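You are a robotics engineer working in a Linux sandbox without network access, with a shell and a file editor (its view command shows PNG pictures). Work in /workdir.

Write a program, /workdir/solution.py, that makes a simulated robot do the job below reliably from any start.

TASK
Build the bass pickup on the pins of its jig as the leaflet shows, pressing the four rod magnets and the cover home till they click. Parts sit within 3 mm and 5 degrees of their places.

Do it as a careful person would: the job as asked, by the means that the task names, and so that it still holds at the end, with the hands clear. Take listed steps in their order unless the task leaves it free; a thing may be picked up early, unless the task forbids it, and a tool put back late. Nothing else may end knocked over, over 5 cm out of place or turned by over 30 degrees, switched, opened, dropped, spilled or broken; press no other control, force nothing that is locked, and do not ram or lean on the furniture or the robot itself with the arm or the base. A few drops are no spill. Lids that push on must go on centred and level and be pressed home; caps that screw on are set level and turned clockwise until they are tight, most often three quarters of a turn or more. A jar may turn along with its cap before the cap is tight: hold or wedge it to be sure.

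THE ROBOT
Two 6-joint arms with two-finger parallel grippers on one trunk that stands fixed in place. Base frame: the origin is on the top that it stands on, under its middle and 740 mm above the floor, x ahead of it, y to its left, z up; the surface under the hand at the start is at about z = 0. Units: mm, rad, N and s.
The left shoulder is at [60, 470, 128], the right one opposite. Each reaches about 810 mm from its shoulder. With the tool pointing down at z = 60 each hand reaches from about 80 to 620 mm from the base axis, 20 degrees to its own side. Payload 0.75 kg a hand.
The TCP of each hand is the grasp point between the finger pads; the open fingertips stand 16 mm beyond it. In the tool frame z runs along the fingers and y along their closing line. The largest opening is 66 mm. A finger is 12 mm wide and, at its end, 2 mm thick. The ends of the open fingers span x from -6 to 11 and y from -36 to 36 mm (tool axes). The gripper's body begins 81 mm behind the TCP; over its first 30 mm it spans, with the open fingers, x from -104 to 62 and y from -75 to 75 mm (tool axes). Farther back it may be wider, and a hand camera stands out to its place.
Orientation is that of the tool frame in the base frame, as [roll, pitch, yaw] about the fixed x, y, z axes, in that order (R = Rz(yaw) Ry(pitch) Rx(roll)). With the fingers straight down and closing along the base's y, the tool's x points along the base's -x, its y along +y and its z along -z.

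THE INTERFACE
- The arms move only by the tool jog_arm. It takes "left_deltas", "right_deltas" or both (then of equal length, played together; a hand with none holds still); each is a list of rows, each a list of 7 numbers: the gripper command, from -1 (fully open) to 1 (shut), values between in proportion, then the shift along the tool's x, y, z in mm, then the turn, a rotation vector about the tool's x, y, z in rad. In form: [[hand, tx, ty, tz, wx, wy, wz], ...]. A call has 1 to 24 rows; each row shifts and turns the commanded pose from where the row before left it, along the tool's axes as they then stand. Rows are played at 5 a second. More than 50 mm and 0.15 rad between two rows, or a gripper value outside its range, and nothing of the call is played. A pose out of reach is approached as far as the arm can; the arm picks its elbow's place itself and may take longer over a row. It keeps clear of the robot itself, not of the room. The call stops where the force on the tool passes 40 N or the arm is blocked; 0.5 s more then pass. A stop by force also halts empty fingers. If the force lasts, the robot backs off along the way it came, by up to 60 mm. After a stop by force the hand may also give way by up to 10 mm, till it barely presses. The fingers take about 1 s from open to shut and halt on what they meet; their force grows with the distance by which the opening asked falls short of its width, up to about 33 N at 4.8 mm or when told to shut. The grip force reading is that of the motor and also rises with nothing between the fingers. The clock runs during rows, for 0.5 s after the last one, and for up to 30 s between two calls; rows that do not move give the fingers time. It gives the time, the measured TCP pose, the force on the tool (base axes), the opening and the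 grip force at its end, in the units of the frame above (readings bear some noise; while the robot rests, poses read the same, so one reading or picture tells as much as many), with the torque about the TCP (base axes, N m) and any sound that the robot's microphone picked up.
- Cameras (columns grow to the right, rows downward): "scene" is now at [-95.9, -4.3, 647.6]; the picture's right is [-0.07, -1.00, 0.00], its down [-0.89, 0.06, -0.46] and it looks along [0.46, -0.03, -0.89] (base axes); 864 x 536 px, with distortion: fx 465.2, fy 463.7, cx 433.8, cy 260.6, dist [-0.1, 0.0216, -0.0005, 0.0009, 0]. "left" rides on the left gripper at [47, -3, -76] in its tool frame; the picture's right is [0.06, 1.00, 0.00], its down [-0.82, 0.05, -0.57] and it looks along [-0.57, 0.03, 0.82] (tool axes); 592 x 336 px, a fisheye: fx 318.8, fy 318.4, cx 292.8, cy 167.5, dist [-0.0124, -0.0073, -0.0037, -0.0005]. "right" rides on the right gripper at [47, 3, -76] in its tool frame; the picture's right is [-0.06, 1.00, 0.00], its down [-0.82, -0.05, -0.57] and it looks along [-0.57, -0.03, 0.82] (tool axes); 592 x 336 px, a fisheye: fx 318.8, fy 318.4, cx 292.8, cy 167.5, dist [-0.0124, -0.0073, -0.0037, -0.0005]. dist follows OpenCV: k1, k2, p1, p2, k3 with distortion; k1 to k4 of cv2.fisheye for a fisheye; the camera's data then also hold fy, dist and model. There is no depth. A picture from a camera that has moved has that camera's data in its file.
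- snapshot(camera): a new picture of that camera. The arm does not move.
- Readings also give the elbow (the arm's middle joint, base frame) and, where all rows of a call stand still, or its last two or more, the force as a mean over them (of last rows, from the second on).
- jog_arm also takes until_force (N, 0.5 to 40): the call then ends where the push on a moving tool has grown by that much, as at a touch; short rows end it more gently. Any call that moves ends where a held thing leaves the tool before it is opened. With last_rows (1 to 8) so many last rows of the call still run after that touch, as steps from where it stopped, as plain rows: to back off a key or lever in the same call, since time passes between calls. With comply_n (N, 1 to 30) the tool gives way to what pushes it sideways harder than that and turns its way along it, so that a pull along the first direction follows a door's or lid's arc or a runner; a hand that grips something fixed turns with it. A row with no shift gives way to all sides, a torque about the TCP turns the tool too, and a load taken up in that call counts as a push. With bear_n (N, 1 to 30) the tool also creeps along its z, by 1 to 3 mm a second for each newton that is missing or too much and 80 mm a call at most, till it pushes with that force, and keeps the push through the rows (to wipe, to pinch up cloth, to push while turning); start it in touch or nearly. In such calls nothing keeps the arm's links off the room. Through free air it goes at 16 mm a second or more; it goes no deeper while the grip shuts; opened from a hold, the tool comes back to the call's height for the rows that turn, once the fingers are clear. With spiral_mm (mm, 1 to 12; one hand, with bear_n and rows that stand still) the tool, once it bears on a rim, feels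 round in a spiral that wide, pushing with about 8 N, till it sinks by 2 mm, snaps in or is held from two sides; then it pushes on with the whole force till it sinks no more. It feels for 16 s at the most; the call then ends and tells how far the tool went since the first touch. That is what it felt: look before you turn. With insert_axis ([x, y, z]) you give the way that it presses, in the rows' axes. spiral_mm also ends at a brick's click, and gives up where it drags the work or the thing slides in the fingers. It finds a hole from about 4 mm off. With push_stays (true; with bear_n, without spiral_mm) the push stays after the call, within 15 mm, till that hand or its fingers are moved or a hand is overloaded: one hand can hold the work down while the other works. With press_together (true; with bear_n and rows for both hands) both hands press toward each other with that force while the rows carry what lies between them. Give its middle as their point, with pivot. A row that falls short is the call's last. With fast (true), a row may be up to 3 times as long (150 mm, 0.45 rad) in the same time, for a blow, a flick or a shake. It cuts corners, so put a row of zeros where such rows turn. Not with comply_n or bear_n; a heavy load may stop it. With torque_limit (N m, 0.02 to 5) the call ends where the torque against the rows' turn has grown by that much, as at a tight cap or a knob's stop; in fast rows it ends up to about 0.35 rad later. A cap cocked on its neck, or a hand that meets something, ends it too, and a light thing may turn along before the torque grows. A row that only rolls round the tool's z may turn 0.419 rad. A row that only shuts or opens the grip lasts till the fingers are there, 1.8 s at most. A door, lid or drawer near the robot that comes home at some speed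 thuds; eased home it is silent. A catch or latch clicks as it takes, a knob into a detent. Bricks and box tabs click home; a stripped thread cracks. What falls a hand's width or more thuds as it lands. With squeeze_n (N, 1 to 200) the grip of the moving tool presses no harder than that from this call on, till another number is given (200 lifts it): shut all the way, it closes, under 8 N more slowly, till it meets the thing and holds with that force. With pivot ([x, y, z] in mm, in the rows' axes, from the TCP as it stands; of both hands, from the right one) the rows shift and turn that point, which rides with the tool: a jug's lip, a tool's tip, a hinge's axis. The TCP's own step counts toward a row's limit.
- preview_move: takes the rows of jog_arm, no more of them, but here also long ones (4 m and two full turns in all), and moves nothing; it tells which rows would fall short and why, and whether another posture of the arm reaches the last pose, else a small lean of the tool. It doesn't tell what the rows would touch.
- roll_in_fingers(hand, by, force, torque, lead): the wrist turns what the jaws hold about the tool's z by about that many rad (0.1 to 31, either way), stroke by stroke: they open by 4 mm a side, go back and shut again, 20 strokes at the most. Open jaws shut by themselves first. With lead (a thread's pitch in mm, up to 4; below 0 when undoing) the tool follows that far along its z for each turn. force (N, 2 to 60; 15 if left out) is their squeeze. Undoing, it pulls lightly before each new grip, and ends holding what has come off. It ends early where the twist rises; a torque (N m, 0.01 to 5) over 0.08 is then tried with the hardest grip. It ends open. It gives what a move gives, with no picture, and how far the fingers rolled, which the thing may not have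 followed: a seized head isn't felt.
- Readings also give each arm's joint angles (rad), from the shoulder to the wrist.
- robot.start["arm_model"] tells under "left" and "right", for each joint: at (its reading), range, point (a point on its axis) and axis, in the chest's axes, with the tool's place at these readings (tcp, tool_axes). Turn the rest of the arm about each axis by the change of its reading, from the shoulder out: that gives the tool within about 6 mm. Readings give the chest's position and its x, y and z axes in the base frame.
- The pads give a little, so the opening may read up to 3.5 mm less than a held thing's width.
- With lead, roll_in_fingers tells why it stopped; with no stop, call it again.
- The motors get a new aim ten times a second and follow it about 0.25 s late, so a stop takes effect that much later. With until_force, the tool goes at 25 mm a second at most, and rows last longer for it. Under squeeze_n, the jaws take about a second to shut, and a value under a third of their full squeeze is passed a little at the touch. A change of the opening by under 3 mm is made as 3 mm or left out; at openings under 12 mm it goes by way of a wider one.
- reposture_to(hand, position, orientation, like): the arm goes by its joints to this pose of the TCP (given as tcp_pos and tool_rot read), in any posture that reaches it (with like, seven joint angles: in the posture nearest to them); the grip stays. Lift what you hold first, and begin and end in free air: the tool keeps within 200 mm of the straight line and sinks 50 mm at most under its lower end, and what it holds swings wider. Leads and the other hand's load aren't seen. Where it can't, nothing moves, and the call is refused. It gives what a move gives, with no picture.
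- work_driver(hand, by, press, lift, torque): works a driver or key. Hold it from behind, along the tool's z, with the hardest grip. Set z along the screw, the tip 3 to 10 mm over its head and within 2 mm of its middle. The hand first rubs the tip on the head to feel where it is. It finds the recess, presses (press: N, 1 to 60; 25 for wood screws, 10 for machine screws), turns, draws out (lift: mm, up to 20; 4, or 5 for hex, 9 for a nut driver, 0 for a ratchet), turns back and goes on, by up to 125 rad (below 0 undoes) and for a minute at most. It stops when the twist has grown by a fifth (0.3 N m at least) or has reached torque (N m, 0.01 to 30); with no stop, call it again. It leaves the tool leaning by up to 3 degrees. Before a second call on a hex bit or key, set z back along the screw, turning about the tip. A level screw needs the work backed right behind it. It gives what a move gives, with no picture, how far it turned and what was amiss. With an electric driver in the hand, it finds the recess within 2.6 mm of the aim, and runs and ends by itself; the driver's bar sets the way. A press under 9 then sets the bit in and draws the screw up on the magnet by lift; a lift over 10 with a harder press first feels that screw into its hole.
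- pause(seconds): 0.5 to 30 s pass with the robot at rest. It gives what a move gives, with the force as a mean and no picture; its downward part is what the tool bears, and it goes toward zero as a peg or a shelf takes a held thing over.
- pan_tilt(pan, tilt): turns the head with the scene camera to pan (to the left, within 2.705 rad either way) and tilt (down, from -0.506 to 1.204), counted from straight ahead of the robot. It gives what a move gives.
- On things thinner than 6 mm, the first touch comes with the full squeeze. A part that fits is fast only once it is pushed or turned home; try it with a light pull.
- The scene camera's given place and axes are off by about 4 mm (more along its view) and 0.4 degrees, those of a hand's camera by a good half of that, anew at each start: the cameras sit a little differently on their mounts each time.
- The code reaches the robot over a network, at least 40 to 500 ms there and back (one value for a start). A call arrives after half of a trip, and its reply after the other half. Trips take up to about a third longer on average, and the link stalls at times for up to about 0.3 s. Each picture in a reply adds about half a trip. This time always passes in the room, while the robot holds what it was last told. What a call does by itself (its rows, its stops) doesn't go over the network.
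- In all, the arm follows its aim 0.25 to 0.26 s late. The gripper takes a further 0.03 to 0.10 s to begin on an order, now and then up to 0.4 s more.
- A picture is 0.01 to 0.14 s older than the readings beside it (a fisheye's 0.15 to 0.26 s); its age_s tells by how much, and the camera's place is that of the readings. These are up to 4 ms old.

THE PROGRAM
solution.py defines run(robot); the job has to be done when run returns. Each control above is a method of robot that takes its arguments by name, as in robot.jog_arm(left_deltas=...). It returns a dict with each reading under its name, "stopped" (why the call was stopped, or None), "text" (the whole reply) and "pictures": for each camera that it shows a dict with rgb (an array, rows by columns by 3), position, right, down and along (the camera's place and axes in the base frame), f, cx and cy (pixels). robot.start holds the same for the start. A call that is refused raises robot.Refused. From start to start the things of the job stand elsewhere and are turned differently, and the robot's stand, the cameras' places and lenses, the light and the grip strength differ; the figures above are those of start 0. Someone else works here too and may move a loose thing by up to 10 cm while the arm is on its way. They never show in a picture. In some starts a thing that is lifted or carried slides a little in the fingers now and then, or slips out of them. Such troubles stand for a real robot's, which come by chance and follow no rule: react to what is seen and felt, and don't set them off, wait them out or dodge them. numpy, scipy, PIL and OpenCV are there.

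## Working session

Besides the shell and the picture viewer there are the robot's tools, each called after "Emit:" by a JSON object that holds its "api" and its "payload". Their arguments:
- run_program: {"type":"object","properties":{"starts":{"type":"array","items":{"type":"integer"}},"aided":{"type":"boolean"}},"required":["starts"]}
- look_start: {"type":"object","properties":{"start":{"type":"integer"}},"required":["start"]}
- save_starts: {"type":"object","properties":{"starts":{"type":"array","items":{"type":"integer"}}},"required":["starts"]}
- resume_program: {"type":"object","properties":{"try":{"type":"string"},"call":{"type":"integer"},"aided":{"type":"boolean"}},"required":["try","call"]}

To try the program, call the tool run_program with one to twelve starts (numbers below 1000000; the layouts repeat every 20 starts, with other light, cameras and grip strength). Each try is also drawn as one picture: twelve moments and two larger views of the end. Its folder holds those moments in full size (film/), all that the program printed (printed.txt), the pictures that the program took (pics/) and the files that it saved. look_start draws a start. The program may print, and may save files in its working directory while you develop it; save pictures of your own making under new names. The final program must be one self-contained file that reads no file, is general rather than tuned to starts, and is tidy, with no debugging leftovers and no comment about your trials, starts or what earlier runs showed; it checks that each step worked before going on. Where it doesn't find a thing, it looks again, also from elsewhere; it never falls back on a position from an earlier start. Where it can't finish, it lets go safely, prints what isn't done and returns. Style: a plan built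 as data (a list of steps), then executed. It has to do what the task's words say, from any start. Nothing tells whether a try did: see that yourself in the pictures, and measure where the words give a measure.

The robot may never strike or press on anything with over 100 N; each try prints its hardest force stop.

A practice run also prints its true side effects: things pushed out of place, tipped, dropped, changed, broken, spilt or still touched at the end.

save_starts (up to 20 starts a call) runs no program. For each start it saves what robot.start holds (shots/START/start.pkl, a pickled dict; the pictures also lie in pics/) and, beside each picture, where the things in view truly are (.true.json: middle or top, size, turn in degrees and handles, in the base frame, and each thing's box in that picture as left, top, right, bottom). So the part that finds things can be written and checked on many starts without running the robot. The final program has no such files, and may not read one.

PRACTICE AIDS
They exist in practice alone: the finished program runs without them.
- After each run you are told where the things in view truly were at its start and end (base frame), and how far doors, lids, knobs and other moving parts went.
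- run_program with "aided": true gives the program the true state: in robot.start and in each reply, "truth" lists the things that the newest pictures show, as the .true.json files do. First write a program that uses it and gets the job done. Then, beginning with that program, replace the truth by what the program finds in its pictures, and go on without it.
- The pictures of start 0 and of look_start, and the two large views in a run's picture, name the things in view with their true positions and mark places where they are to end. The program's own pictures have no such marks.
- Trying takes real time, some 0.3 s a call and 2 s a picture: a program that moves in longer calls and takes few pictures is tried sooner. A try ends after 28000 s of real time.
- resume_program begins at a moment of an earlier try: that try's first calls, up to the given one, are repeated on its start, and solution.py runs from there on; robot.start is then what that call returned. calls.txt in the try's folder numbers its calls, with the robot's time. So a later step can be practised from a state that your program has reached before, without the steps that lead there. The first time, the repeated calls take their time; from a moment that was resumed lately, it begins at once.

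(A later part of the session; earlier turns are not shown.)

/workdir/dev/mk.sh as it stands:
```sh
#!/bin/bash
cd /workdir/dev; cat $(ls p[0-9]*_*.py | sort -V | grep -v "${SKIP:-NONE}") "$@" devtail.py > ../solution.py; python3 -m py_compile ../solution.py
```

```bash
cd /workdir/dev; cat p6_survey.py p7_bench.py p8_arm.py
```

```text
# ---------------------------------------------------------------- where the hands truly are

HANDS = ("left", "right")
CAMERA_PLACES = {"left": (47, -3, -76), "right": (47, 3, -76)}
JITTER = spread_of(0.3, 0.12)


def tool_reading(reply, hand):
    roll, pitch, yaw = reply[hand + "_tool_rot"]
    return frame(reply[hand + "_tcp_pos"], about_z(yaw) @ about_y(pitch) @ about_x(roll))


def in_axes(rotation):
    """Takes nudges from the outer axes to the given ones."""
    return np.kron(np.eye(2), rotation.T)


class Survey:
    """The errors of both arms' joints and camera mounts and the jig's place, fitted to all sightings of the jig."""

    ARM_SPREAD = np.r_[np.array([1, 1, 1.2, 2, 2, 2]) * DEG, 2.2, 2.2, 4.0, np.full(3, 0.3 * DEG)]
    JIG_SPREAD = np.r_[6, 6, 0.3, 0.05 * DEG, 0.05 * DEG, 1.5 * DEG]

    def __init__(self, start):
        self.chains, self.mounts = {}, {}
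        for hand in HANDS:
            self.chains[hand] = Chain(start["arm_model"][hand], np.array(start["chest position"]))
            mount = inverse(tool_reading(start, hand)) @ View(start["pictures"][hand]).pose
            self.mounts[hand] = frame(CAMERA_PLACES[hand], mount[:3, :3])
        self.stiffness = np.diag(np.r_[self.ARM_SPREAD, self.ARM_SPREAD, self.JIG_SPREAD] ** -2.0)
        self.spread = np.linalg.inv(self.stiffness)
        self.errors = np.zeros(30)
        self.sightings = []
        self.first_jig = flat(300, 0, 0, np.pi / 2)

    @property
    def jig(self):
        return nudged(self.first_jig, self.errors[24:])

    def joint_errors(self, hand):
        return self.errors[12 * HANDS.index(hand):][:6]

    def mount(self, hand):
        error = self.errors[12 * HANDS.index(hand) + 6:][:6]
        return self.mounts[hand] @ nudged(np.eye(4), error)

    def camera(self, hand, q):
        return self.chains[hand].pose(q + self.joint_errors(hand)) @ self.mount(hand)

    def expect(self, hand, q, pose=None):
        """The pose of a thing, or else of the jig, in the camera's axes, and how it changes with the errors."""
        camera = self.camera(hand, q)
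        rates = np.zeros((6, 30))
        if pose is None:
            pose, rates[:, 24:] = self.jig, np.eye(6)
        lever = np.eye(6)
        lever[:3, 3:] = -cross_matrix(pose[:3, 3] - camera[:3, 3])
        first = 12 * HANDS.index(hand)
        rates[:, first:first + 6] = -self.chains[hand].jacobian(q + self.joint_errors(hand), pose[:3, 3])
        rates[:, first + 6:first + 12] = -lever @ in_axes(camera[:3, :3]).T
        return inverse(camera) @ pose, in_axes(camera[:3, :3]) @ rates

    def doubt(self, rates):
        return rates @ self.spread @ rates.T + JITTER

    def add(self, hand, q, fit, prior, spread):
        """Takes in a sighting of the jig that was fitted with the given prior."""
        pull = np.linalg.solve(spread, offset(fit.pose, prior))
        soften = np.linalg.inv(np.eye(6) + fit.information @ JITTER)
        self.sightings.append((hand, q, fit.pose, soften @ fit.information, soften @ pull))
        for _ in range(3):
            information, drive = self.stiffness.copy(), -self.stiffness @ self.errors
            for hand, q, pose, weight, pull in self.sightings:
                expected, rates = self.expect(hand, q)
                information += rates.T @ weight @ rates
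                drive += rates.T @ (weight @ offset(pose, expected) + pull)
            self.spread = np.linalg.inv(information)
            self.errors = self.errors + self.spread @ drive


# ---------------------------------------------------------------- the bench and the room on it

FINGERTIP = 16.0
TIP_CORNERS = (-1.6, 8.3)
WIDEST = 66.0


def finger_section(back, opening, side):
    """The corners of a finger so many mm behind its tip, in the tool's axes."""
    return np.array([[x, side * (opening / 2 + y), FINGERTIP - back]
                     for x in (TIP_CORNERS[0] - 0.35 * back, TIP_CORNERS[1] + 0.19 * back)
                     for y in (0, 2 + 0.46 * back)])


def finger_solids(opening):
    """What the fingers hide from the hand's camera, in the tool's axes."""
    blades = [np.vstack([finger_section(back, opening, side) for back in (0, 60)]) for side in (-1, 1)]
    roots = [[(x, side * (opening / 2 + y), z) for x in (-25, 22) for y in (6, 45) for z in (-16, -60)]
             for side in (-1, 1)]
    return [hull(points) for points in blades + roots]


@lru_cache(maxsize=None)
def hand_balls(opening):
    """Balls that cover the hand, as rows of place and radius in the tool's axes."""
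    rows = []
    for back in (0, 3, 6, 10, 15, 21, 28, 37, 48, 62, 78):
        for side in (-1, 1):
            corners = finger_section(back, opening, side)
            points = np.r_[corners, (corners[:2] + corners[2:]) / 2]
            rows += [(*point, 1.5 + 0.1 * back) for point in points]
    rows += [(x, y, z, 10) for x in (-45, -10, 25, 55) for y in np.linspace(-75, 75, 7) for z in (-81, -111)]
    rows += [(x, y, z, 10) for y in (-22, 0, 22)
             for x, z in ((45, -72), (62, -78), (66, -100), (-65, -86), (-85, -90), (-104, -94), (-115, -118))]
    rows += [(0, 0, z, 55) for z in (-140, -170, -200)] + [(-70, 0, -135, 45)]
    return np.array(rows)


class Obstacles:
    """Convex solids, gathered to tell the room that balls have among them."""

    def __init__(self, solids):
        self.planes = np.float32(np.vstack(solids))
        self.starts = np.cumsum([0] + [len(planes) for planes in solids[:-1]])

    def gaps(self, points):
        heights = self.planes[:, :3] @ np.float32(points).T + self.planes[:, 3:]
        return np.maximum.reduceat(heights, self.starts).min(axis=0)

    def room(self, balls):
        return float((self.gaps(balls[:, :3]) - balls[:, 3]).min())


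class Thing:
    """A thing with its pose, the covariance of that, and the height of the floor beside it."""

    def __init__(self, kind, pose, spread=None, floor=0.0):
        self.kind, self.shape, self.pose, self.floor = kind, kind.shape, pose, floor
        self.spread = spread_of([7, 7, 1.5], [1, 1, 10 if kind is MAGNET else 3]) if spread is None else spread

    @property
    def place(self):
        return self.pose[:3, 3]

    def gap(self, point):
        return float(Obstacles(self.solids()).gaps([point])[0])

    def solids(self):
        return moved_solids([LEAFLET_ROOM] if self.kind is LEAFLET else self.shape.solids, self.pose)


class Bench:
    """What lies about, what is built on the jig so far, and what has been heard."""

    def __init__(self, survey):
        self.survey = survey
        self.things = []
        self.built = []
        self.sounds = ""
        fixed = Shape().solid(circle(56), 0, 700).solid(circle(125), 0, 45)
        for chain in survey.chains.values():
            fixed.solid(circle(250, *chain.shoulder[:2]), 0, 25).solid(circle(170, *chain.shoulder[:2]), 0, 170)
        self.robot_solids = fixed.solids

    def all(self, kind):
        return [thing for thing in self.things if thing.kind is kind]

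    def work(self):
        """The jig with what is built on it, as one thing."""
        work = Thing(JIG, self.survey.jig, spread_of(1.2, 0.25))
        work.shape = Shape().add(JIG.shape, np.eye(4))
        for thing in self.built:
            work.shape.add(thing.shape, thing.pose)
        return work

    def loose_solids(self, without=None):
        return [planes for thing in self.things if thing is not without for planes in thing.solids()]

    def solids(self, without=None):
        return self.loose_solids(without) + self.work().solids()

    def obstacles(self, without=None):
        mat = np.array([[0, 0, 1, 4.0]])
        return Obstacles(self.solids(without) + self.robot_solids + [mat])


# ---------------------------------------------------------------- the arms

DRAWS = np.random.default_rng(0).normal(size=(200, 1, 6))
DRAWS = (DRAWS * [[1], [-1]]).reshape(-1, 6)


class Trouble(Exception):
    """A step did not go as planned."""


def backed_off(tool, distance):
    return shifted(tool, distance * unit(0.4 * UP - tool[:3, 2]))


class Arm:
    """One arm. Goals are true poses; the command and the readings are in the motors' own reckoning."""

    PARKED = np.array([0.0, -0.55, 1.9, 0.0, 1.6, 0.0])
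    ROW_SHIFT, ROW_TURN, ROWS = 35.0, 0.13, 24
    # A joint slides once its command leads it by more than its play, and creeps by a share of a smaller lead.
    PLAY = np.array([[-3, -24, -9, -2.7, -4.2, -2.8], [3, 14.5, 7, 2.7, 4.4, 2.8]]) / 1000
    CREEP = np.array([0.08, 0.025, 0.06, 0, 0, 0])
    LEAD_PER_TORQUE = np.array([7, 12, 7.7, 40, 16, 0]) / 1000
    LEAD_DOUBT = np.array([0.7, 1.4, 1.8, 1.2, 1.5, 1.0]) / 1000
    TORQUE_TRUST = {"shifted": np.array([0.3, 0.25, 0.25, 0.4, 0.4, 0]),
                    "turned": np.array([0.3, 0.5, 0.8, 0.6, 0.9, 0])}

    def __init__(self, robot, hand, bench):
        self.robot, self.hand, self.bench, self.survey = robot, hand, bench, bench.survey
        self.chain = self.survey.chains[hand]
        self.reply = robot.start
        self.read = self.command = tool_reading(robot.start, hand)
        self.asked = WIDEST
        self.load, self.grasp = None, None
        self.parked = False

    @property
    def errors(self):
        return self.survey.joint_errors(self.hand)

    @property
    def pose(self):
        return self.chain.pose(self.chain.joints(self.read) + self.errors)

    @property
    def opening(self):
        return self.reply[self.hand + "_opening"]

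    @property
    def force(self):
        return np.array(self.reply.get(self.hand + "_mean force", self.reply[self.hand + "_ft_force"]))

    def angles(self, pose):
        """The motors' angles for a true pose, or None if it is out of reach."""
        q = self.chain.joints(pose)
        return None if q is None or self.chain.slack(q - self.errors) < 0 else q - self.errors

    def as_read(self, pose):
        q = self.angles(pose)
        if q is None:
            raise Trouble(f"the {self.hand} hand cannot reach its goal")
        return self.chain.pose(q)

    def balls(self, q, opening, load=None):
        """Balls that cover the hand, its load and the forearm at the motors' angles."""
        pose, _, points = self.chain.links(q + self.errors)
        rows = hand_balls(round(opening))
        if load:
            rows = np.r_[rows, np.insert(apply(load.pose, load.kind.shape.edges[::3, :3]), 3, 1.0, axis=1)]
        forearm = points[2] + np.outer(np.linspace(0.3, 1, 5), points[4] - points[2])
        return np.r_[np.c_[apply(pose, rows[:, :3]), rows[:, 3]], np.insert(forearm, 3, 50.0, axis=1)]

    def rows(self, poses):
        grip = float(np.clip(1 - 2 * self.asked / WIDEST, -1, 1))
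        steps = [inverse(before) @ pose for before, pose in zip([self.command] + poses, poses)]
        return [[grip, *step[:3, 3].tolist(), *turn_vector(step[:3, :3]).tolist()] for step in steps]

    def trailing(self, poses):
        """Where the joints come to rest after the commands, each trailing its own by up to its play."""
        q = self.chain.joints(self.read)
        for pose in poses:
            aim = self.chain.joints(pose)
            q = aim - np.clip(aim - q, *self.PLAY)
        return q

    def note(self, reply):
        self.reply, self.read = reply, tool_reading(reply, self.hand)
        self.bench.sounds += str(reply.get("heard") or "")
        if self.load and self.opening < self.grasp.span(self.load.kind) - 5:
            self.load = None

    def reckon(self, before, expected, turned):
        """Mends the estimate of the command by how the joints went and by the torques that they read."""
        q, aim = self.chain.joints(self.read), self.chain.joints(self.command)
        rates = self.chain.jacobian(q, apply(self.read, [0, 0, -self.chain.hand]))
        torques = -rates.T @ np.r_[self.force / 1000, self.reply[self.hand + "_wrist_torque"]]
        lead = aim - (expected if turned else q)
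        lead += self.TORQUE_TRUST["turned" if turned else "shifted"] * (torques * self.LEAD_PER_TORQUE - lead)
        if not turned:
            lead += np.where(np.abs(q - before) > 0.003, np.sign(q - before), 0)
        self.command = self.chain.pose(q + np.clip(lead, *self.PLAY))

    def play(self, poses, free=True, **options):
        """Commands the poses in turn; tells why the arm stopped short, if it did."""
        self.parked = False
        for first in range(0, len(poses), self.ROWS):
            part = poses[first:first + self.ROWS]
            rows, before, expected = self.rows(part), self.chain.joints(self.read), self.trailing(part)
            try:
                self.note(self.robot.jog_arm(**{self.hand + "_deltas": rows}, **options))
            except self.robot.Refused as refusal:
                raise Trouble(f"the {self.hand} arm refused a move: {refusal}")
            self.command = part[-1]
            reason = self.reply["stopped"] or next((key for key in self.reply if "out of reach" in key), None)
            if reason:
                self.command = self.read
                return reason
            if free:
                self.reckon(before, expected, np.abs(rows)[:, 4:].max() > 1e-6)
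        return None

    def leading(self, goal, poses=()):
        """The command that takes the joints to a pose as read, after the given commands."""
        q, before = self.chain.joints(goal), self.trailing([self.command, *poses])
        return self.chain.pose(q + np.clip(self.PLAY[1] * (q - before) / 0.003, *self.PLAY))

    def best_shift(self, wanted, weights):
        """The shift of the command that best brings about a small step of the tool, given the joints' play."""
        q = self.chain.joints(self.read)
        rates = self.chain.jacobian(q, self.read[:3, 3])
        joint_rates = np.linalg.inv(rates)[:, :3]
        shifts = np.linalg.inv(joint_rates[:3])
        leads = self.chain.joints(self.command) - q + DRAWS[:10] * self.LEAD_DOUBT
        best = joint_rates[:3] @ wanted[:3]
        for scatter in (0.015, 0.006, 0.002, 0.0007):
            trials = np.r_[best + scatter * DRAWS[:, :3] * [0.4, 1, 1], [best]]
            lead = leads + (trials @ (joint_rates @ shifts).T)[:, None]
            moves = lead - (1 - self.CREEP) * np.clip(lead, *self.PLAY)
            cost = (((moves @ rates.T - wanted) @ weights.T) ** 2).sum(axis=2).mean(axis=1)
            best = trials[(cost + ((trials * 8) ** 2).sum(axis=1)).argmin()]
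        return shifts @ best

    def line(self, end, pace=1.0, start=None):
        """Poses from the start, or else the command, straight to the end."""
        start = self.command if start is None else start
        step = offset(end, start)
        count = int(max(norm(step[:3]) / self.ROW_SHIFT, norm(step[3:]) / self.ROW_TURN) / pace) + 1
        return [nudged(start, step * (i + 1) / count) for i in range(count)]

    def sweep(self, waypoints):
        """Joint angles along straight legs through the waypoints, one for each row."""
        path = []
        for start, end in zip(waypoints, waypoints[1:]):
            poses = [self.chain.pose(q) for q in np.linspace(start, end, 9)]
            steps = np.array([offset(after, before) for before, after in zip(poses, poses[1:])])
            count = 8 * max(np.linalg.norm(steps[:, :3], axis=1).max() / self.ROW_SHIFT,
                            np.linalg.norm(steps[:, 3:], axis=1).max() / self.ROW_TURN)
            path += list(np.linspace(start, end, int(count) + 2)[1:])
        return path

    def allows(self, poses):
        """Whether the robot itself would go through the poses."""
        some = poses[::-1][::-(-len(poses) // self.ROWS)][::-1]
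        try:
            reply = self.robot.preview_move(**{self.hand + "_deltas": self.rows(some)})
        except self.robot.Refused:
            return False
        return not any("fall short" in key for key in reply)

    def routes(self, start, end):
        """Waypoints between two postures, the shorter ways first."""
        def raised(q, by):
            return q + [0, -by, 0, 0, by, 0] if q[4] + by < 2 else q + [0, -by, 0, 0, 0, 0]
        yield [start, end]
        for by in (0.08, 0.2, 0.4):
            yield [start, raised(start, by), raised(end, by), end]
        for waist, shoulder, elbow in ((0.6, 0.0, 1.6), (0.5, -0.4, 1.8), (0.3, -0.6, 2.0)):
            for by in (0.1, 0.35):
                turns = [np.array([waist, shoulder, elbow, 0, 1.5, q[5]]) for q in (start, end)]
                yield [start, raised(start, by), *turns, raised(end, by), end]

    def way_to(self, end, onward=(), margin=14.0):
        """Poses through free air to the motors' angles, from which the onward poses are allowed; or None."""
        start = self.chain.joints(self.command)
        obstacles = self.bench.obstacles()
        opening = max(self.opening, self.asked)
        ends = [obstacles.room(self.balls(q, opening, self.load)) for q in (start, end)]
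        refusals = 0
        for waypoints in self.routes(start, end):
            path = self.sweep(waypoints)
            near = np.linalg.norm(np.array(path)[:, None] - [start, end], axis=2)
            needs = np.minimum((ends + 25 * near - 2).min(axis=1), margin)
            if refusals < 4 and all(self.chain.slack(q) > -0.05
                                    and obstacles.room(self.balls(q, opening, self.load)) > need
                                    for q, need in zip(path, needs)):
                poses = [self.chain.pose(q) for q in path]
                if self.allows(poses + list(onward)):
                    return poses
                refusals += 1
        return None

    def follow(self, poses):
        reason = self.play(poses + poses[-1:]) if poses else "there is no free way"
        if reason:
            raise Trouble(f"the {self.hand} arm did not arrive: {reason}")

    def travel(self, pose):
        self.follow(self.way_to(self.chain.joints(self.as_read(pose))))
        self.go(pose)

    def park(self):
        if not self.parked:
            self.follow(self.way_to(self.PARKED))
            self.parked = True

    def grip(self, opening, rest=5, **options):
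        self.asked = opening
        self.play([self.command] * rest, **options)

    def go(self, goal, pace=1.0):
        """Straight to a pose nearby, to within a few millimetres."""
        goal = self.as_read(goal)
        poses = self.line(goal, pace)[:-1]
        self.follow(poses + self.line(self.leading(goal, poses), pace, poses[-1] if poses else None))

    def steer(self, goal, way=-UP, shift=0.5, depth=0.8, rounds=12):
        """Closes in on the goal along the way by pure shifts; tells whether it got there."""
        goal = self.as_read(goal)
        weights = np.diag([1, 1, 1, 15, 15, 15.0])
        weights[:3, :3] -= 0.55 * np.outer(way, way)
        for _ in range(rounds):
            error = offset(goal, self.read)
            along = error[:3] @ way
            aside = norm(error[:3] - along * way)
            if aside < shift and -2 * depth < along < depth:
                return True
            error[:3] -= way * min(max(along, 0), max(0.4 * along - 0.6, 0) + max(aside - shift, 0))
            self.follow(self.line(shifted(self.command, self.best_shift(error, weights))))
        return False

    def look(self):
        """A picture from the hand, with the motors' angles and the camera's true pose."""
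        view = View(self.robot.snapshot(camera=self.hand)["pictures"][self.hand])
        view.angles = self.chain.joints(self.read)
        view.pose = self.survey.camera(self.hand, view.angles)
        return view

    def blockers(self):
        """What the fingers and their load hide, in the camera's axes."""
        solids = finger_solids(self.opening) + (self.load.solids() if self.load else [])
        return moved_solids(solids, inverse(self.survey.mount(self.hand)))

    def bearing(self):
        """By how many N the upward force exceeds what the joints' friction alone could show."""
        rates = self.chain.jacobian(self.chain.joints(self.read), apply(self.read, [0, 0, -self.chain.hand]))
        sinking = np.linalg.solve(rates[:3, :3], -1000 * UP)
        return self.force[2] - (self.PLAY[:, :3] / self.LEAD_PER_TORQUE[:3] * sinking).max(axis=0).sum()

    def touch(self, goal, gate=2.0, aim=0.45, beyond=3.0, push=2.0):
        """Sinks onto the goal, passing the gate's height only within the aim; tells whether anything bore the tool."""
        goal, level = self.as_read(goal), np.inf
        for count in range(60):
            error = offset(goal, self.read)
            height, aside = -error[2], norm(error[:2])
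            if self.bearing() > push:
                return True
            if height < -beyond:
                break
            level = min(level, height + 0.5) - 0.7
            if height > gate + 1:
                level = gate + 0.4 * (height - gate - 1)
            elif height > gate - 1 and aside > aim * (1 + count / 25):
                level = gate
            error[2:] = max(level - height, -8), 0, 0, 0
            self.follow([shifted(self.command, self.best_shift(error, np.diag([1, 1, 0.6, 10, 10, 10])))] * 2)
        return False

    def feel_in(self, width, push):
        """Bears down and feels round in a spiral till the load sinks in, then pushes it as far as it goes."""
        self.play([self.command] * 2, False, spiral_mm=width, bear_n=push, insert_axis=(-self.pose[2, :3]).tolist())
        self.command = self.read

    def push(self, force):
        """Bears straight down with so many N, and eases off again."""
        self.play([self.command] * 16, False, bear_n=force, insert_axis=(-self.pose[2, :3]).tolist())
        self.command = self.read

    def take(self, load, grasp):
        self.load, self.grasp = load, grasp

    def let_go(self):
        """Stops pressing, opens the fingers a little and draws them back."""
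        self.play([self.read] * 2)
        self.load = None
        self.grip(min(self.opening + 11, WIDEST), 6)
        self.go(backed_off(self.pose, 12), 0.3)
        self.asked = WIDEST if self.opening > 30 else self.asked
        self.go(backed_off(self.pose, 33), 0.5)
```

```bash
cd /workdir/dev; cat p9_eyes.py p10_grasp.py
```

```text
# ---------------------------------------------------------------- looking

class Eyes:
    """Keeps the bench's record in step with what the cameras show."""

    BOUNDS = [(0, 700), (-600, 600)]
    HEAD_TURNS = [(0.0, 1.05), (-0.5, 1.0), (0.5, 1.0)]

    def __init__(self, robot, bench):
        self.robot, self.bench, self.survey = robot, bench, bench.survey
        self.head = None
        self.misses = []

    def scene_chart(self, head):
        """A chart of the scene camera's picture, brought in line with the survey."""
        if head != self.head:
            self.robot.pan_tilt(pan=head[0], tilt=head[1])
            self.head = head
        self.robot.pause(seconds=0.5)
        view = View(self.robot.snapshot(camera="scene")["pictures"]["scene"])
        view.pose = shifted(view.pose, (self.survey.jig - self.survey.first_jig)[:3, 3] * [1, 1, 0])
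        return Chart(view, self.BOUNDS)

    def find_jig(self):
        for head in self.HEAD_TURNS:
            for merit, pose in self.scene_chart(head).find(JIG)[:1]:
                if merit > 0.3:
                    self.survey.first_jig = flat(*pose[:2, 3], 0, yaw_of(pose) % np.pi)
                    return
        raise Trouble("the jig is not to be seen")

    def levels(self, kind):
        """The heights that a thing may lie at, each with the floor beside it, the usual one first."""
        others = [(height, height) for height in (0, BOARD.height, JIG.height, BAR_TOP + 1)]
        return [(RIB_TOP, BOARD.height)] + others if kind in (LONG_PLATE, SHORT_PLATE) else others

    def seek(self, chart, kind, count):
        """Adds to the record the things of a kind that the chart shows, till it has so many."""
        found = []
        for rank, (base, floor) in enumerate(self.levels(kind) if kind in PARTS else [(0, 0)]):
            if len(self.bench.all(kind)) + sum(merit > 0.6 for merit, _ in found) >= count:
                break
            for merit, pose in chart.find(kind, base, count + 4):
                thing = Thing(kind, pose, floor=floor)
                merit -= 0.1 * bool(rank) + 0.1 * sum(norm((pose[:3, 3] - miss)[:2]) < 12 for miss in self.misses)
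                if kind not in PARTS or self.is_plausible(thing):
                    found.append((merit, thing))
        for merit, thing in sorted(found, key=lambda entry: -entry[0]):
            same = self.bench.all(kind)
            if merit > 0.35 and len(same) < count and all(norm(thing.place - other.place) > 13 for other in same):
                self.bench.things.append(thing)

    def is_plausible(self, thing):
        """Whether something carries the thing, and nothing else takes its place."""
        under, inside = self.bench.obstacles().gaps(
            [(*thing.place[:2], thing.floor - 2), thing.place + [0, 0, 4 * (thing.kind is not MAGNET)]])
        screws = apply(self.survey.jig, [(x, y, JIG.height) for x, y in SCREWS])
        return (thing.floor == 0 or under < 1) and inside > 0 and np.linalg.norm(screws - thing.place, axis=1).min() > 11

    def look_over(self, wanted, needed=None):
        """Finds the wanted numbers of things afresh, and turns the head too if the needed kind is lacking."""
        before, self.bench.things = self.bench.things, []
        for head in self.HEAD_TURNS:
            chart = self.scene_chart(head)
            for kind, count in wanted.items():
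                self.seek(chart, kind, count)
            if needed is None or self.bench.all(needed):
                break
        self.bench.things += [thing for thing in before if thing.kind not in PARTS and not self.bench.all(thing.kind)]

    def sight_jig(self, arm, least):
        """Adds a sighting of the jig to the survey, if its match is good enough."""
        view = arm.look()
        prior, rates = self.survey.expect(arm.hand, view.angles)
        spread = self.survey.doubt(rates)
        fit = view.locate(self.bench.work().shape, prior, spread, arm.blockers(), 4, 3)
        if fit.match > least:
            self.survey.add(arm.hand, view.angles, fit, prior, spread)
        return fit.match > least

    def sight(self, arm, thing, view, others=()):
        """Mends a thing's pose by a picture from the hand; tells whether the thing is there."""
        axes = in_axes(view.pose[:3, :3])
        spread = axes @ (thing.spread + JITTER) @ axes.T
        blockers = arm.blockers() + moved_solids(others, inverse(view.pose))
        fit = view.locate(thing.shape, inverse(view.pose) @ thing.pose, spread, blockers, 3, 2)
        if fit.match < (0.27 if thing.kind is MAGNET else 0.42):
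            return False
        thing.pose = view.pose @ fit.pose
        thing.spread = axes.T @ np.linalg.inv(np.linalg.inv(spread) + fit.information) @ axes
        return True

    def sight_load(self, arm, view):
        """Mends the pose of what the hand holds, which may have slid; raises Trouble if it is not there."""
        if not arm.load:
            raise Trouble("the part has slipped out of the fingers")
        load, mount = arm.load, self.survey.mount(arm.hand)
        axes = in_axes(mount[:3, :3])
        fingers = moved_solids(finger_solids(load.kind.width + 2), inverse(mount)) if load.kind is not MAGNET else []
        still, slid = (view.locate(load.shape, inverse(mount) @ load.pose, axes @ spread @ axes.T, fingers, 3, 2)
                       for spread in (load.spread, spread_of([5, 1, 5], [0.5, 10, 0.5])))
        fit = slid if slid.match > still.match + 0.07 else still
        if fit.match < 0.38:
            raise Trouble(f"the {load.kind.name} is not seen in the hand")
        load.pose = mount @ fit.pose
        load.spread = spread_of(0.4, [0.4, 1.0, 0.4])

    def sight_seated(self, arm, kind, goal):
        """The pose on the jig of a part that is seen in its seat, or None."""
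        view, work = arm.look(), self.bench.work()
        part = Thing(kind, work.pose @ goal)
        if not self.sight(arm, work, view, part.solids()):
            return None
        part = Thing(kind, work.pose @ goal, spread_of([1.5, 1.5, 1.0], 2))
        if not self.sight(arm, part, view, work.solids() if kind is MAGNET else ()):
            return None
        miss = offset(inverse(work.pose) @ part.pose, goal)
        if norm(miss[:2]) > 2.5 or abs(miss[2]) > 1.6 or norm(miss[3:5]) > 4 * DEG:
            return None
        return nudged(goal, miss * [1, 1, 0, 0, 0, 1]) if kind is COIL else goal


# ---------------------------------------------------------------- grasps

HOVER = 45.0


def heading_of(thing):
    axis = thing.pose[:3, 2 if thing.kind is MAGNET else 0]
    return np.arctan2(axis[1], axis[0])


def tips_at(point, heading, lean):
    """The tool's pose that has the lowest part of the fingertips at a point."""
    rotation = tool_axes(heading, lean)
    corners = np.array([[x, 0, FINGERTIP] for x in TIP_CORNERS]) @ rotation.T
    share = 0.5 + 0.5 * np.clip(lean / (25 * DEG), -1, 1)
    tip = share * corners[0] + (1 - share) * corners[1]
    return frame(point - np.r_[tip[:2], corners[:, 2].min()], rotation)


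class Grasp(namedtuple("Grasp", "arm heading lean along gap endwise")):
    """A way to take a thing: the tool's heading and lean, how far from the middle, and the room between the jaws."""

    def span(self, kind):
        return kind.length if self.endwise else kind.width

    def tool(self, thing):
        heading = self.heading + wrap(heading_of(thing) + self.endwise * np.pi / 2 - self.heading, np.pi)
        point = thing.place + about_z(heading) @ [self.along, 0, bite_of(thing) - thing.kind.lying[2, 3]]
        return tips_at(point, heading, self.lean)

    def toward(self, thing):
        """The same hold on the thing as it lies elsewhere."""
        return self._replace(heading=heading_of(thing) + self.endwise * np.pi / 2, gap=14)

    def cost(self, thing, obstacles):
        tool = self.tool(thing)
        poses = [shifted(tool, 3 * UP), backed_off(tool, HOVER)]
        return strain(self.arm, poses, self.span(thing.kind) + self.gap, obstacles, -1.5) + (14 - self.gap) / 20


def bite_of(thing):
    """How far over the thing's foot the fingertips are to be."""
    on_ribs = thing.place[2] - thing.kind.lying[2, 3] > thing.floor + 5
    return thing.kind.bite if on_ribs else max(thing.kind.bite, 0.0)


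def squared(kind, hold):
    """A thing's pose in the tool's axes once the jaws have centred it and turned it in line."""
    axis = hold[:3, 2 if kind is MAGNET else 0]
    return frame(hold[:3, 3] * [1, 0, 1], turn(np.cross(axis, unit(axis * [1, 0, 1]))) @ hold[:3, :3])


def upright_hold(kind, hold):
    """A held thing's pose in the tool's axes, turned so that its top is up and its x toward the heading."""
    if kind is MAGNET:
        top = hold[:3, 2] * np.sign(hold[:3, 2] @ [1, 0, -1])
        ahead = unit(np.cross([0, 1, 0], top))
    else:
        top, ahead = hold[:3, 2], hold[:3, 0] * -np.sign(hold[0, 0])
    return frame(hold[:3, 3], np.array([ahead, np.cross(top, ahead), top]).T)


def strain(arm, poses, opening, obstacles, least_room=0.0):
    """What it costs the arm to take the poses; infinite where it cannot."""
    cost = 0.0
    for pose in poses:
        q = arm.angles(pose)
        if arm.chain.slack(q) < 0.08:
            return np.inf
        room = obstacles.room(arm.balls(q, opening))
        if room < least_room:
            return np.inf
        cramp = max(0, 1 - room / 2) ** 2 + max(0, q[2] - 2.4)
        cost = max(cost, 0.08 / arm.chain.slack(q) + abs(q[3]) / 4 + cramp)
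    return cost


Move = namedtuple("Move", "cost thing grasp goal")


def cheapest(options):
    """The possible options, each with its cost in first place, in the order of their costs."""
    return sorted((option for option in options if option[0] < np.inf), key=lambda option: option[0])


class Planner:
    """Chooses who takes which thing, how, and whether it first has to be laid down somewhere handier."""

    FLAT_LEANS = (0, 10, -10, 20, -20, 30, -30, 40, -40)
    MAGNET_LEANS = (-40, -45, -35, -50)

    def __init__(self, arms, bench):
        self.arms, self.bench = arms, bench

    def fitted(self, grasp, thing, obstacles, alongs):
        """The cost and the grasp with the opening and the place along the thing that suit its neighbours best."""
        best = np.inf, grasp
        for along, gap in product(alongs, (14, 8, 4)):
            option = grasp._replace(along=along, gap=gap)
            cost = option.cost(thing, obstacles) + abs(along - alongs[0]) / 20
            best = min(best, (cost, option), key=lambda entry: entry[0])
            if grasp.arm.angles(option.tool(thing)) is None or cost < 1:
                break
        return best

    def alongs(self, thing, to_seat):
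        return [-4.0] if to_seat and thing.kind is MAGNET else [0.0, -4.0, 4.0]

    def grasps(self, thing, to_seat):
        """The grasps that suit a thing where it lies, each with its cost."""
        leans = self.MAGNET_LEANS if to_seat and thing.kind is MAGNET else self.FLAT_LEANS
        quarters = range(4) if thing.kind is MAGNET and not to_seat else (0, 2)
        obstacles = self.bench.obstacles(thing)
        for arm, quarter, lean in product(self.arms, quarters, leans):
            grasp = Grasp(arm, heading_of(thing) + quarter * np.pi / 2, lean * DEG, 0.0, 14, quarter % 2)
            cost, grasp = self.fitted(grasp, thing, obstacles, self.alongs(thing, to_seat))
            if cost < np.inf:
                yield cost + abs(lean - leans[0]) * DEG + 0.5 * grasp.endwise, grasp

    def seating(self, thing, grasp, seat):
        """The cheapest turn of the seat for a grasp, as cost and pose on the jig."""
        hold = upright_hold(thing.kind, inverse(grasp.tool(thing)) @ thing.pose)
        obstacles = self.bench.obstacles(thing)
        options = []
        for yaw in np.arange(0, 360, 15 if thing.kind is MAGNET else 180) * DEG:
            goal = seat @ flat(0, 0, 0, yaw)
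            tool = self.bench.survey.jig @ goal @ inverse(hold)
            poses = [shifted(tool, UP), shifted(tool, HOVER * UP)]
            cost = strain(grasp.arm, poses, thing.kind.width + (0 if thing.kind is MAGNET else 6), obstacles)
            options.append((cost + 0.4 * abs(np.sin(yaw)), goal))
        return min(options, key=lambda option: option[0])

    def direct_moves(self, things, seat, seatings):
        """The ways to bring one of the things straight to the seat, the cheapest first."""
        moves = []
        for thing in things:
            for cost, grasp in self.grasps(thing, True):
                key = grasp.arm, grasp.lean
                if key not in seatings:
                    seatings[key] = self.seating(thing, grasp, seat)
                moves.append(Move(cost + seatings[key][0], thing, grasp, seatings[key][1]))
        return cheapest(moves)

    def free_spots(self, thing):
        """Places on the mat with room for the thing and the hand, the roomiest first."""
        grid = np.array(list(product(range(200, 441, 30), range(-300, 301, 30), [6.0])))
        room = Obstacles(self.bench.solids(thing) + self.bench.robot_solids).gaps(grid) - thing.kind.length / 2
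        merit = np.minimum(room, 50) - 0.1 * np.linalg.norm(grid - self.bench.survey.jig[:3, 3], axis=1)
        return [grid[i, :2] for i in np.argsort(-merit) if room[i] > 12]

    def layings(self, thing):
        """The thing as it might lie at free spots, for each heading of the hand."""
        return [Thing(thing.kind, flat(*spot, 0, heading) @ thing.kind.lying)
                for spot in self.free_spots(thing)[:24:2] for heading in np.arange(0, 360, 30) * DEG]

    def staging_moves(self, things, seat):
        """The ways to lay one of the things down where it can be taken to the seat, the cheapest first."""
        moves, seatings = [], {}
        for thing in things:
            onward = {laid: self.direct_moves([laid], seat, seatings) for laid in self.layings(thing)}
            obstacles = self.bench.obstacles(thing)
            for cost, grasp in sorted(self.grasps(thing, False), key=lambda entry: entry[0])[:14]:
                options = [Move(cost + grasp.toward(laid).cost(laid, obstacles) + 2 * ways[0].cost, thing, grasp, laid)
                           for laid, ways in onward.items() if ways]
                moves += cheapest(options)[:2]
        return cheapest(moves)

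    def moves(self, things, seat):
        """The easy direct moves, then those by way of a handier place, then the other direct ones."""
        direct = self.direct_moves(things, seat, {})
        yield from [move for move in direct if move.cost < 2.2]
        yield from self.staging_moves(things, seat)
        yield from [move for move in direct if move.cost >= 2.2]

    def destination(self, move):
        """The tool's pose at the end of a move."""
        if isinstance(move.goal, Thing):
            return move.grasp.toward(move.goal).tool(move.goal)
        hold = upright_hold(move.thing.kind, inverse(move.grasp.tool(move.thing)) @ move.thing.pose)
        return self.bench.survey.jig @ move.goal @ inverse(hold)

    def refuge(self, arm):
        """A pose of the tool that lays its load on the mat as it was taken up."""
        obstacles = self.bench.obstacles()
        laid = min(self.layings(arm.load), key=lambda laid: arm.grasp.toward(laid).cost(laid, obstacles))
        return arm.grasp.toward(laid).tool(laid)

    def pressings(self, point, headings):
        """Arms with poses that put their shut fingertips on a point of the work, the easiest first."""
        obstacles, options = self.bench.obstacles(), []
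        for arm, heading, lean in product(self.arms, headings, (0, 15, -15, 30)):
            tool = tips_at(point, heading, lean * DEG)
            cost = strain(arm, [shifted(tool, 5 * UP), shifted(tool, HOVER * UP)], 0, obstacles)
            options.append((cost + abs(lean) * DEG, arm, tool))
        return cheapest(options)
```

```bash
cd /workdir/dev; cat p11_job.py devtail.py
```

```text
# ---------------------------------------------------------------- the job

class Step(namedtuple("Step", "name kind along height entry push clicks")):
    """A part and its seat on the jig, the height over the seat where it meets its guides, and the push it takes."""

    @property
    def seat(self):
        return flat(self.along, 0, self.height, 0)


PLAN = [
    Step("long plate onto the pins", LONG_PLATE, 0.0, BAR_TOP, 8.0, 5, False),
    *[Step(f"magnet {number} pressed into the long plate", MAGNET, hole, BAR_TOP + MAGNET_LENGTH / 2, 2.0, 8, True)
      for number, hole in enumerate(reversed(HOLES), 1)],
    Step("coil round the magnets", COIL, 0.0, BAR_TOP + 2, 17.0, 4, False),
    Step("short plate onto the magnets", SHORT_PLATE, 0.0, BAR_TOP + 13, 6.0, 5, False),
    Step("cover pressed on", COVER, 0.0, BAR_TOP + 2, 13.0, 25, True),
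]


class Builder:
    """Carries out the steps of a plan."""

    ATTEMPTS = 8

    def __init__(self, robot):
        self.survey = Survey(robot.start)
        self.bench = Bench(self.survey)
        self.eyes = Eyes(robot, self.bench)
        self.arms = [Arm(robot, hand, self.bench) for hand in HANDS]
        self.planner = Planner(self.arms, self.bench)

    def wanted(self, steps):
        kinds = [LEAFLET, BOARD, RACK] + sorted((step.kind for step in steps), key=PARTS.index)
        return {kind: kinds.count(kind) for kind in kinds}

    def prepare(self, steps):
        """Finds the jig and the things, and learns how far off each hand's readings are."""
        for arm in self.arms:
            arm.park()
        self.eyes.find_jig()
        self.eyes.look_over(self.wanted(steps))
        for arm in self.arms:
            self.calibrate(arm)
            arm.park()

    def lookouts(self, arm, room):
        """The motors' angles for views of the jig from all sides, with so much room round the hand."""
        obstacles = self.bench.obstacles()
        for heading, lean in product(range(0, 360, 30), (-35, -15, 0, 20, 42)):
            rotation = tool_axes(heading * DEG, lean * DEG)
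            for distance in (86, 106, 126):
                q = arm.angles(frame(self.survey.jig[:3, 3] + 25 * UP - rotation @ [-15, 0, distance], rotation))
                if arm.chain.slack(q) > 0.1 and obstacles.room(arm.balls(q, WIDEST)) > room:
                    yield (heading, lean), q
                    break

    def calibrate(self, arm):
        """Looks at the jig from where the most is to be learnt, till four looks have fitted."""
        used, good = set(), 0
        for count in range(10):
            here = arm.chain.joints(arm.command)

            def worth(lookout):
                (_, lean), q = lookout
                gain = np.linalg.slogdet(self.survey.doubt(self.survey.expect(arm.hand, q)[1]))[1]
                return (gain if good else -abs(lean) * DEG) - 0.15 * np.abs(q - here).max()
            for name, q in sorted(self.lookouts(arm, 24 if good else 32), key=worth, reverse=True):
                way = name not in used and arm.way_to(q)
                used.add(name)
                if way:
                    arm.follow(way + way[-1:])
                    good += self.eyes.sight_jig(arm, max(0.72 - 0.06 * (count - good), 0.5))
                    break
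            if good == 4:
                return
        raise Trouble(f"the {arm.hand} hand does not make out the jig")

    def choose(self, step):
        """The cheapest move toward a step that the robot agrees to, and the way to its start."""
        things = self.bench.all(step.kind)
        if not things:
            raise Trouble(f"no {step.kind.name} is to be seen")
        ways = {}
        for move in islice(self.planner.moves(things, step.seat), 60):
            arm, tool, end = move.grasp.arm, move.grasp.tool(move.thing), self.planner.destination(move)
            if move.grasp not in ways:
                reached = [arm.as_read(pose) for pose in (backed_off(tool, HOVER), shifted(tool, 3 * UP))]
                ways[move.grasp] = arm.allows(reached) and arm.way_to(arm.chain.joints(reached[0]))
            if ways[move.grasp] and arm.allows([arm.as_read(shifted(end, lift * UP)) for lift in (HOVER, 3)]):
                return move, ways[move.grasp]
        raise Trouble(f"neither hand can get at the {step.kind.name}")

    def spot(self, arm, thing):
        """Looks at a thing from the hand, and raises Trouble if it is no longer there."""
        view = arm.look()
        if not self.eyes.sight(arm, thing, view, self.bench.solids(thing)):
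            self.eyes.misses.append(thing.place)
            self.bench.things.remove(thing)
            raise Trouble(f"the {thing.kind.name} is not where it was")
        return view

    def fetch(self, move, way):
        """Takes the thing and lifts it."""
        thing, grasp, arm = move.thing, move.grasp, move.grasp.arm
        arm.follow(way)
        view = self.spot(arm, thing)
        for other in self.bench.things:
            if other is not thing and other.kind is not LEAFLET and other.gap(thing.place) < thing.kind.length / 2 + 15:
                self.eyes.sight(arm, other, view, self.bench.solids(other))
        alongs = self.planner.alongs(thing, not isinstance(move.goal, Thing))
        cost, grasp = self.planner.fitted(grasp, thing, self.bench.obstacles(thing), alongs)
        if cost == np.inf:
            raise Trouble(f"the fingers have no room at the {thing.kind.name}")
        span = grasp.span(thing.kind)
        arm.asked = span + grasp.gap
        arm.go(backed_off(grasp.tool(thing), 22))
        self.spot(arm, thing)
        tool = grasp.tool(thing)
        if bite_of(thing) == 0:
            arm.touch(tool, gate=12 if grasp.gap < 14 else 4, aim=0.6 if grasp.gap < 14 else 1.0, beyond=4)
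        else:
            arm.steer(tool, unit(tool[:3, 3] - backed_off(tool, 1)[:3, 3]), 0.7, 0.5, 7)
        self.spot(arm, thing)
        miss = offset(arm.pose, grasp.tool(thing))
        if miss[2] > 4 or norm(miss[:2]) > 4:
            raise Trouble(f"the fingers did not get round the {thing.kind.name}")
        arm.grip(0, 8)
        if not span - 4 < arm.opening < span + 1.5:
            raise Trouble(f"the fingers did not close on the {thing.kind.name}")
        self.bench.things.remove(thing)
        hold = inverse(arm.pose) @ thing.pose
        hold = hold if grasp.endwise else squared(thing.kind, hold)
        arm.take(Thing(thing.kind, hold, spread_of(1.5, [0.5, 2, 0.5])), grasp)
        arm.go(shifted(arm.pose, 50 * UP), 0.5)
        return grasp

    def lay_down(self, arm, tool):
        """Sets the load on the mat with the tool at about the given pose."""
        arm.travel(shifted(tool, HOVER * UP))
        arm.go(shifted(tool, 14 * UP))
        arm.touch(tool, gate=0, aim=3, beyond=8)
        arm.let_go()

    def aim(self, arm, work, goal):
        """Looks at the load and the jig; gives the tool's pose that has the load at its goal on the jig."""
        view = arm.look()
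        self.eyes.sight_load(arm, view)
        if not self.eyes.sight(arm, work, view):
            raise Trouble("the work on the jig is not as it should be")
        return work.pose @ goal @ inverse(upright_hold(arm.load.kind, arm.load.pose))

    def seat(self, step, arm, goal):
        """Brings the load into its seat, and raises Trouble if it will not go in."""
        work = self.bench.work()
        self.eyes.sight_load(arm, arm.look())
        tool = work.pose @ goal @ inverse(upright_hold(step.kind, arm.load.pose))
        arm.travel(shifted(tool, (step.entry + 32) * UP))
        for attempt in range(5):
            tool = self.aim(arm, work, goal)
            arm.go(shifted(tool, (step.entry + 16) * UP))
            arm.go(shifted(tool, (step.entry + 8) * UP))
            if self.insert(step, arm, work, goal, 2 + 0.5 * attempt):
                return
            arm.go(shifted(arm.pose, (tool[2, 3] + step.entry + 14 - arm.pose[2, 3]) * UP), 0.3)
        raise Trouble(f"the {step.kind.name} does not go into its seat")

    def insert(self, step, arm, work, goal, width):
        """One go at the seat from just over it: by sight, then by feel; tells whether the load is home."""
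        clicks = self.bench.sounds.count("snap")

        def clicked():
            return self.bench.sounds.count("snap") > clicks

        def down(tool, within):
            miss = offset(arm.pose, tool)
            return miss[2] + norm(miss[3:5]) * step.kind.length / 2 < within and norm(miss[:2]) < 2.5
        tool = self.aim(arm, work, goal)
        arm.touch(tool, gate=step.entry + 2.5)
        if not (clicked() if step.clicks else down(tool, 2.5)):
            arm.feel_in(width, step.push)
        if not step.clicks:
            return down(self.aim(arm, work, goal), 3.5)
        for _ in range(2):
            if not clicked() and down(self.aim(arm, work, goal), 3.0):
                arm.play([arm.read] * 2)
                arm.push(step.push + 5)
        return clicked()

    def check(self, step, arm, goal):
        """Records the part once it is seen in its seat, from here or from elsewhere; tells whether it was."""
        pose = self.eyes.sight_seated(arm, step.kind, goal)
        lookouts = [q for (_, lean), q in self.lookouts(arm, 20) if lean >= 0]
        for q in sorted(lookouts, key=lambda q: norm(q - arm.chain.joints(arm.command)))[2:12:3]:
            way = pose is None and arm.way_to(q)
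            if way:
                arm.asked = WIDEST
                arm.follow(way + way[-1:])
                pose = self.eyes.sight_seated(arm, step.kind, goal)
        if pose is not None:
            self.bench.built.append(Thing(step.kind, pose))
        return pose is not None

    def press(self, point, force):
        """Presses with shut fingertips on a point that is given in the jig's axes."""
        jig = self.survey.jig
        for _, arm, tool in self.planner.pressings(apply(jig, point), yaw_of(jig) + np.pi / 2 * np.array([1, 3]))[:6]:
            way = arm.way_to(arm.angles(shifted(tool, HOVER * UP)))
            if way:
                break
        else:
            raise Trouble("no hand can press on the work")
        arm.follow(way)
        work = self.bench.work()
        self.eyes.sight(arm, work, arm.look())
        tool = work.pose @ inverse(jig) @ tool
        arm.grip(0, 7)
        arm.go(shifted(tool, 12 * UP))
        arm.touch(tool, gate=4, aim=0.8)
        arm.push(force)
        arm.go(shifted(arm.pose, HOVER * UP), 0.5)

    def mend(self):
        """Presses the magnets home again if one has been heard to come loose."""
        if "pop" in self.bench.sounds:
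            self.bench.sounds = ""
            for thing in self.bench.built:
                if thing.kind is MAGNET:
                    self.press(thing.place + MAGNET_LENGTH / 2 * UP, 12)
                    self.clear_hands()

    def attempt(self, step):
        """Moves one thing toward the step; tells whether the step is done."""
        move, way = self.choose(step)
        grasp = self.fetch(move, way)
        if isinstance(move.goal, Thing):
            self.lay_down(grasp.arm, grasp.toward(move.goal).tool(move.goal))
            self.bench.things.append(move.goal)
            return False
        self.seat(step, grasp.arm, move.goal)
        grasp.arm.let_go()
        return self.check(step, grasp.arm, move.goal)

    def clear_hands(self):
        """Lays down what the hands still hold, and parks them."""
        for arm in self.arms:
            if not arm.parked:
                if arm.load:
                    arm.go(shifted(arm.pose, 40 * UP), 0.5)
                    self.lay_down(arm, self.planner.refuge(arm))
                elif arm.pose[2, 3] < 75:
                    arm.let_go()
                arm.asked = WIDEST
                arm.park()

    def carry_out(self, steps):
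        """Does the first of the steps, and raises Trouble if it cannot."""
        step, trouble = steps[0], None
        for _ in range(self.ATTEMPTS):
            try:
                self.clear_hands()
                self.mend()
                self.eyes.look_over(self.wanted(steps), step.kind)
                if self.attempt(step):
                    return
            except Trouble as error:
                trouble = error
                print(f"{step.name}: {error}")
        raise Trouble(f"gave up after {self.ATTEMPTS} attempts ({trouble})")


def run(robot):
    builder, steps = Builder(robot), list(PLAN)
    try:
        builder.prepare(steps)
        while steps:
            builder.carry_out(steps)
            print("done:", steps.pop(0).name)
    except Trouble as error:
        print(f"stopped: {error}; not done: {', '.join(step.name for step in steps)}")
    builder.clear_hands()

import pickle, time as _time, os
np.set_printoptions(precision=1, suppress=True, linewidth=200)
LOG = []
import builtins, traceback
OUT = open('out.txt', 'w', buffering=1)
REC = [None]
def print(*a, **k): builtins.print(*a, file=OUT, **k)
TAG = ['']
class Recorder:
    def __init__(s, robot): s._r = robot; s.start = robot.start; s.Refused = robot.Refused; s.n = 0; s.truth = None; s.keys = set(robot.start) | {'stopped', 'taken', 'stops so far', 'left_mean force', 'right_mean force'} | {h + " joints allow a turn about the tool's z of" for h in HANDS}
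    def __getattr__(s, name):
        def call(**kw):
            r = getattr(s._r, name)(**kw); s.n += 1
            if r.get('truth'): s.truth = r['truth']
            LOG.append(dict(n=s.n, name=name, tag=TAG[0], kw=kw, r={k: v for k, v in r.items() if k != 'pictures'}, pics=r.get('pictures')))
            heard = {k[-12:]: v for k, v in r.items() if k not in s.keys and not k.startswith('stopped in')} if name != 'preview_move' else None
            if heard or r.get('stopped'): print('    #%d' % s.n, str(r.get('stopped') or '').split('hand): ')[-1][:40 if 'sank' not in str(r.get('stopped')) else 7], heard)
            return r
        return call
_locate = View.locate
_count = [0]
MATCH = [0]
def locate(s, shape, prior, spread, blockers=(), *a, **k):
    fit = _locate(s, shape, prior, spread, blockers, *a, **k); MATCH[0] = fit.match
    if s.fisheye:
        if not hasattr(s, 'im'):
            s.n = REC[0].n; s.k = 0; s.file = 'o%04d_%s.jpg' % (s.n, TAG[0].replace(' ', '_'))
            s.im = cv2.resize(s.rgb[:, 96:496, ::-1].astype(np.uint8), None, fx=2, fy=2, interpolation=cv2.INTER_CUBIC)
        c = [(0, 255, 0), (255, 0, 255), (0, 255, 255), (255, 255, 0)][s.k % 4]
        for p in s.contour(shape, fit.pose, blockers)[1]:
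            cv2.circle(s.im, tuple(int(x) for x in ((p - [96, 0] + 0.5) * 2 - 0.5) * 16), 12, c, -1, cv2.LINE_AA, 4)
        cv2.putText(s.im, '%d m%.2f s%.0f' % (s.n, fit.match, fit.support), (4, 18 + 20 * s.k), 0, 0.6, c, 2, cv2.LINE_AA); s.k += 1
        os.makedirs('o', exist_ok=True); cv2.imwrite('o/' + s.file, s.im, [1, 92])
    return fit
View.locate = locate
def dg(step): return step * [1, 1, 1, 1 / DEG, 1 / DEG, 1 / DEG]
def trace(cls, name, after, before=None, tag=None):
    f = getattr(cls, name)
    def g(*a, **k):
        if tag: TAG[0] = tag
        n0 = REC[0].n; b = before(*a, **k) if before else None
        r = f(*a, **k)
        t = after(r, b, REC[0].n - n0, *a, **k) if after else None
        if t: print(t)
        return r
    setattr(cls, name, g)
CAL = []
trace(Eyes, 'sight_jig', lambda r, b, n, *a: CAL.append('%.2f' % MATCH[0]))
trace(Builder, 'calibrate', lambda r, b, n, s, arm: 'cal %s %s %s' % (arm.hand, ' '.join(CAL), s.survey.errors[12 * HANDS.index(arm.hand):][:12] * np.r_[np.ones(6) / DEG, 1, 1, 1, np.ones(3) / DEG]), lambda *a: CAL.clear(), 'cal')
trace(Builder, 'choose', lambda r, b, n, s, step: '#%d %s %s %s h%.0f l%.0f a%.0f g%d e%d cost %.1f at %s' % (REC[0].n, 'STAGE' if isinstance(r[0].goal, Thing) else 'SEAT', step.kind.name, r[0].grasp.arm.hand, r[0].grasp.heading / DEG % 360, r[0].grasp.lean / DEG, *r[0].grasp[3:], r[0].cost, r[0].thing.place.round()), None, 'plan')
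trace(Builder, 'fetch', lambda r, b, n, *a: None, None, 'pick')
trace(Builder, 'seat', None, None, 'seat')
trace(Builder, 'check', None, None, 'check')
trace(Builder, 'lay_down', None, None, 'lay')
trace(Eyes, 'sight', lambda r, b, n, s, arm, t, *a: '  s #%d %s m%.2f %s' % (REC[0].n, t.kind.name[:6], MATCH[0], dg(offset(t.pose, b))[[0, 1, 2, 5]]) if t.kind is not JIG or not r else None, lambda s, arm, t, *a: t.pose)
LM = [0]
trace(Eyes, 'sight_load', lambda r, b, n, s, arm, v: LM.__setitem__(0, 'm%.2f slid %s' % (MATCH[0], dg(offset(arm.load.pose, b))[[0, 1, 2, 4]])) or (None if norm(offset(arm.load.pose, b)[:3]) < 1.5 else '  l #%d %s' % (REC[0].n, LM[0])), lambda s, arm, v: arm.load.pose)
def rel(arm, tool): 
    h = upright_hold(arm.load.kind, arm.load.pose) if arm.load else np.eye(4)
    return dg(offset(inverse(tool @ h) @ arm.pose @ h, np.eye(4)))
trace(Builder, 'aim', lambda r, b, n, s, arm, work, goal: '  a #%d %s %s jig m%.2f %s' % (REC[0].n, rel(arm, r), LM[0], MATCH[0], offset(work.pose, s.survey.jig)[:3]))
trace(Arm, 'touch', lambda r, b, n, arm, goal, **k: '  t %s %d %s F%s' % (r, n, rel(arm, goal), arm.force))
trace(Arm, 'steer', lambda r, b, n, arm, goal, *a: '  t %s %d %s' % (r, n, rel(arm, goal)))
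trace(Eyes, 'sight_seated', lambda r, b, n, *a: '  c %s' % (r is not None))
trace(Arm, 'push', lambda r, b, n, arm, f: '  p %d F%s' % (f, arm.force))
trace(Arm, 'take', lambda r, b, n, arm, load, span: '  g %.1f %s' % (arm.opening, load.place))
_run = run
def run(robot):
    robot = REC[0] = Recorder(robot)
    try: _run(robot)
    except Exception as e: print(traceback.format_exc()); builtins.print('EXC', repr(e))
    finally: pickle.dump(dict(start=robot.start, log=LOG), open('log.pkl', 'wb'))
```

```bash
cd /workdir/dev; ./mk.sh; echo ok
```

```text
ok
```

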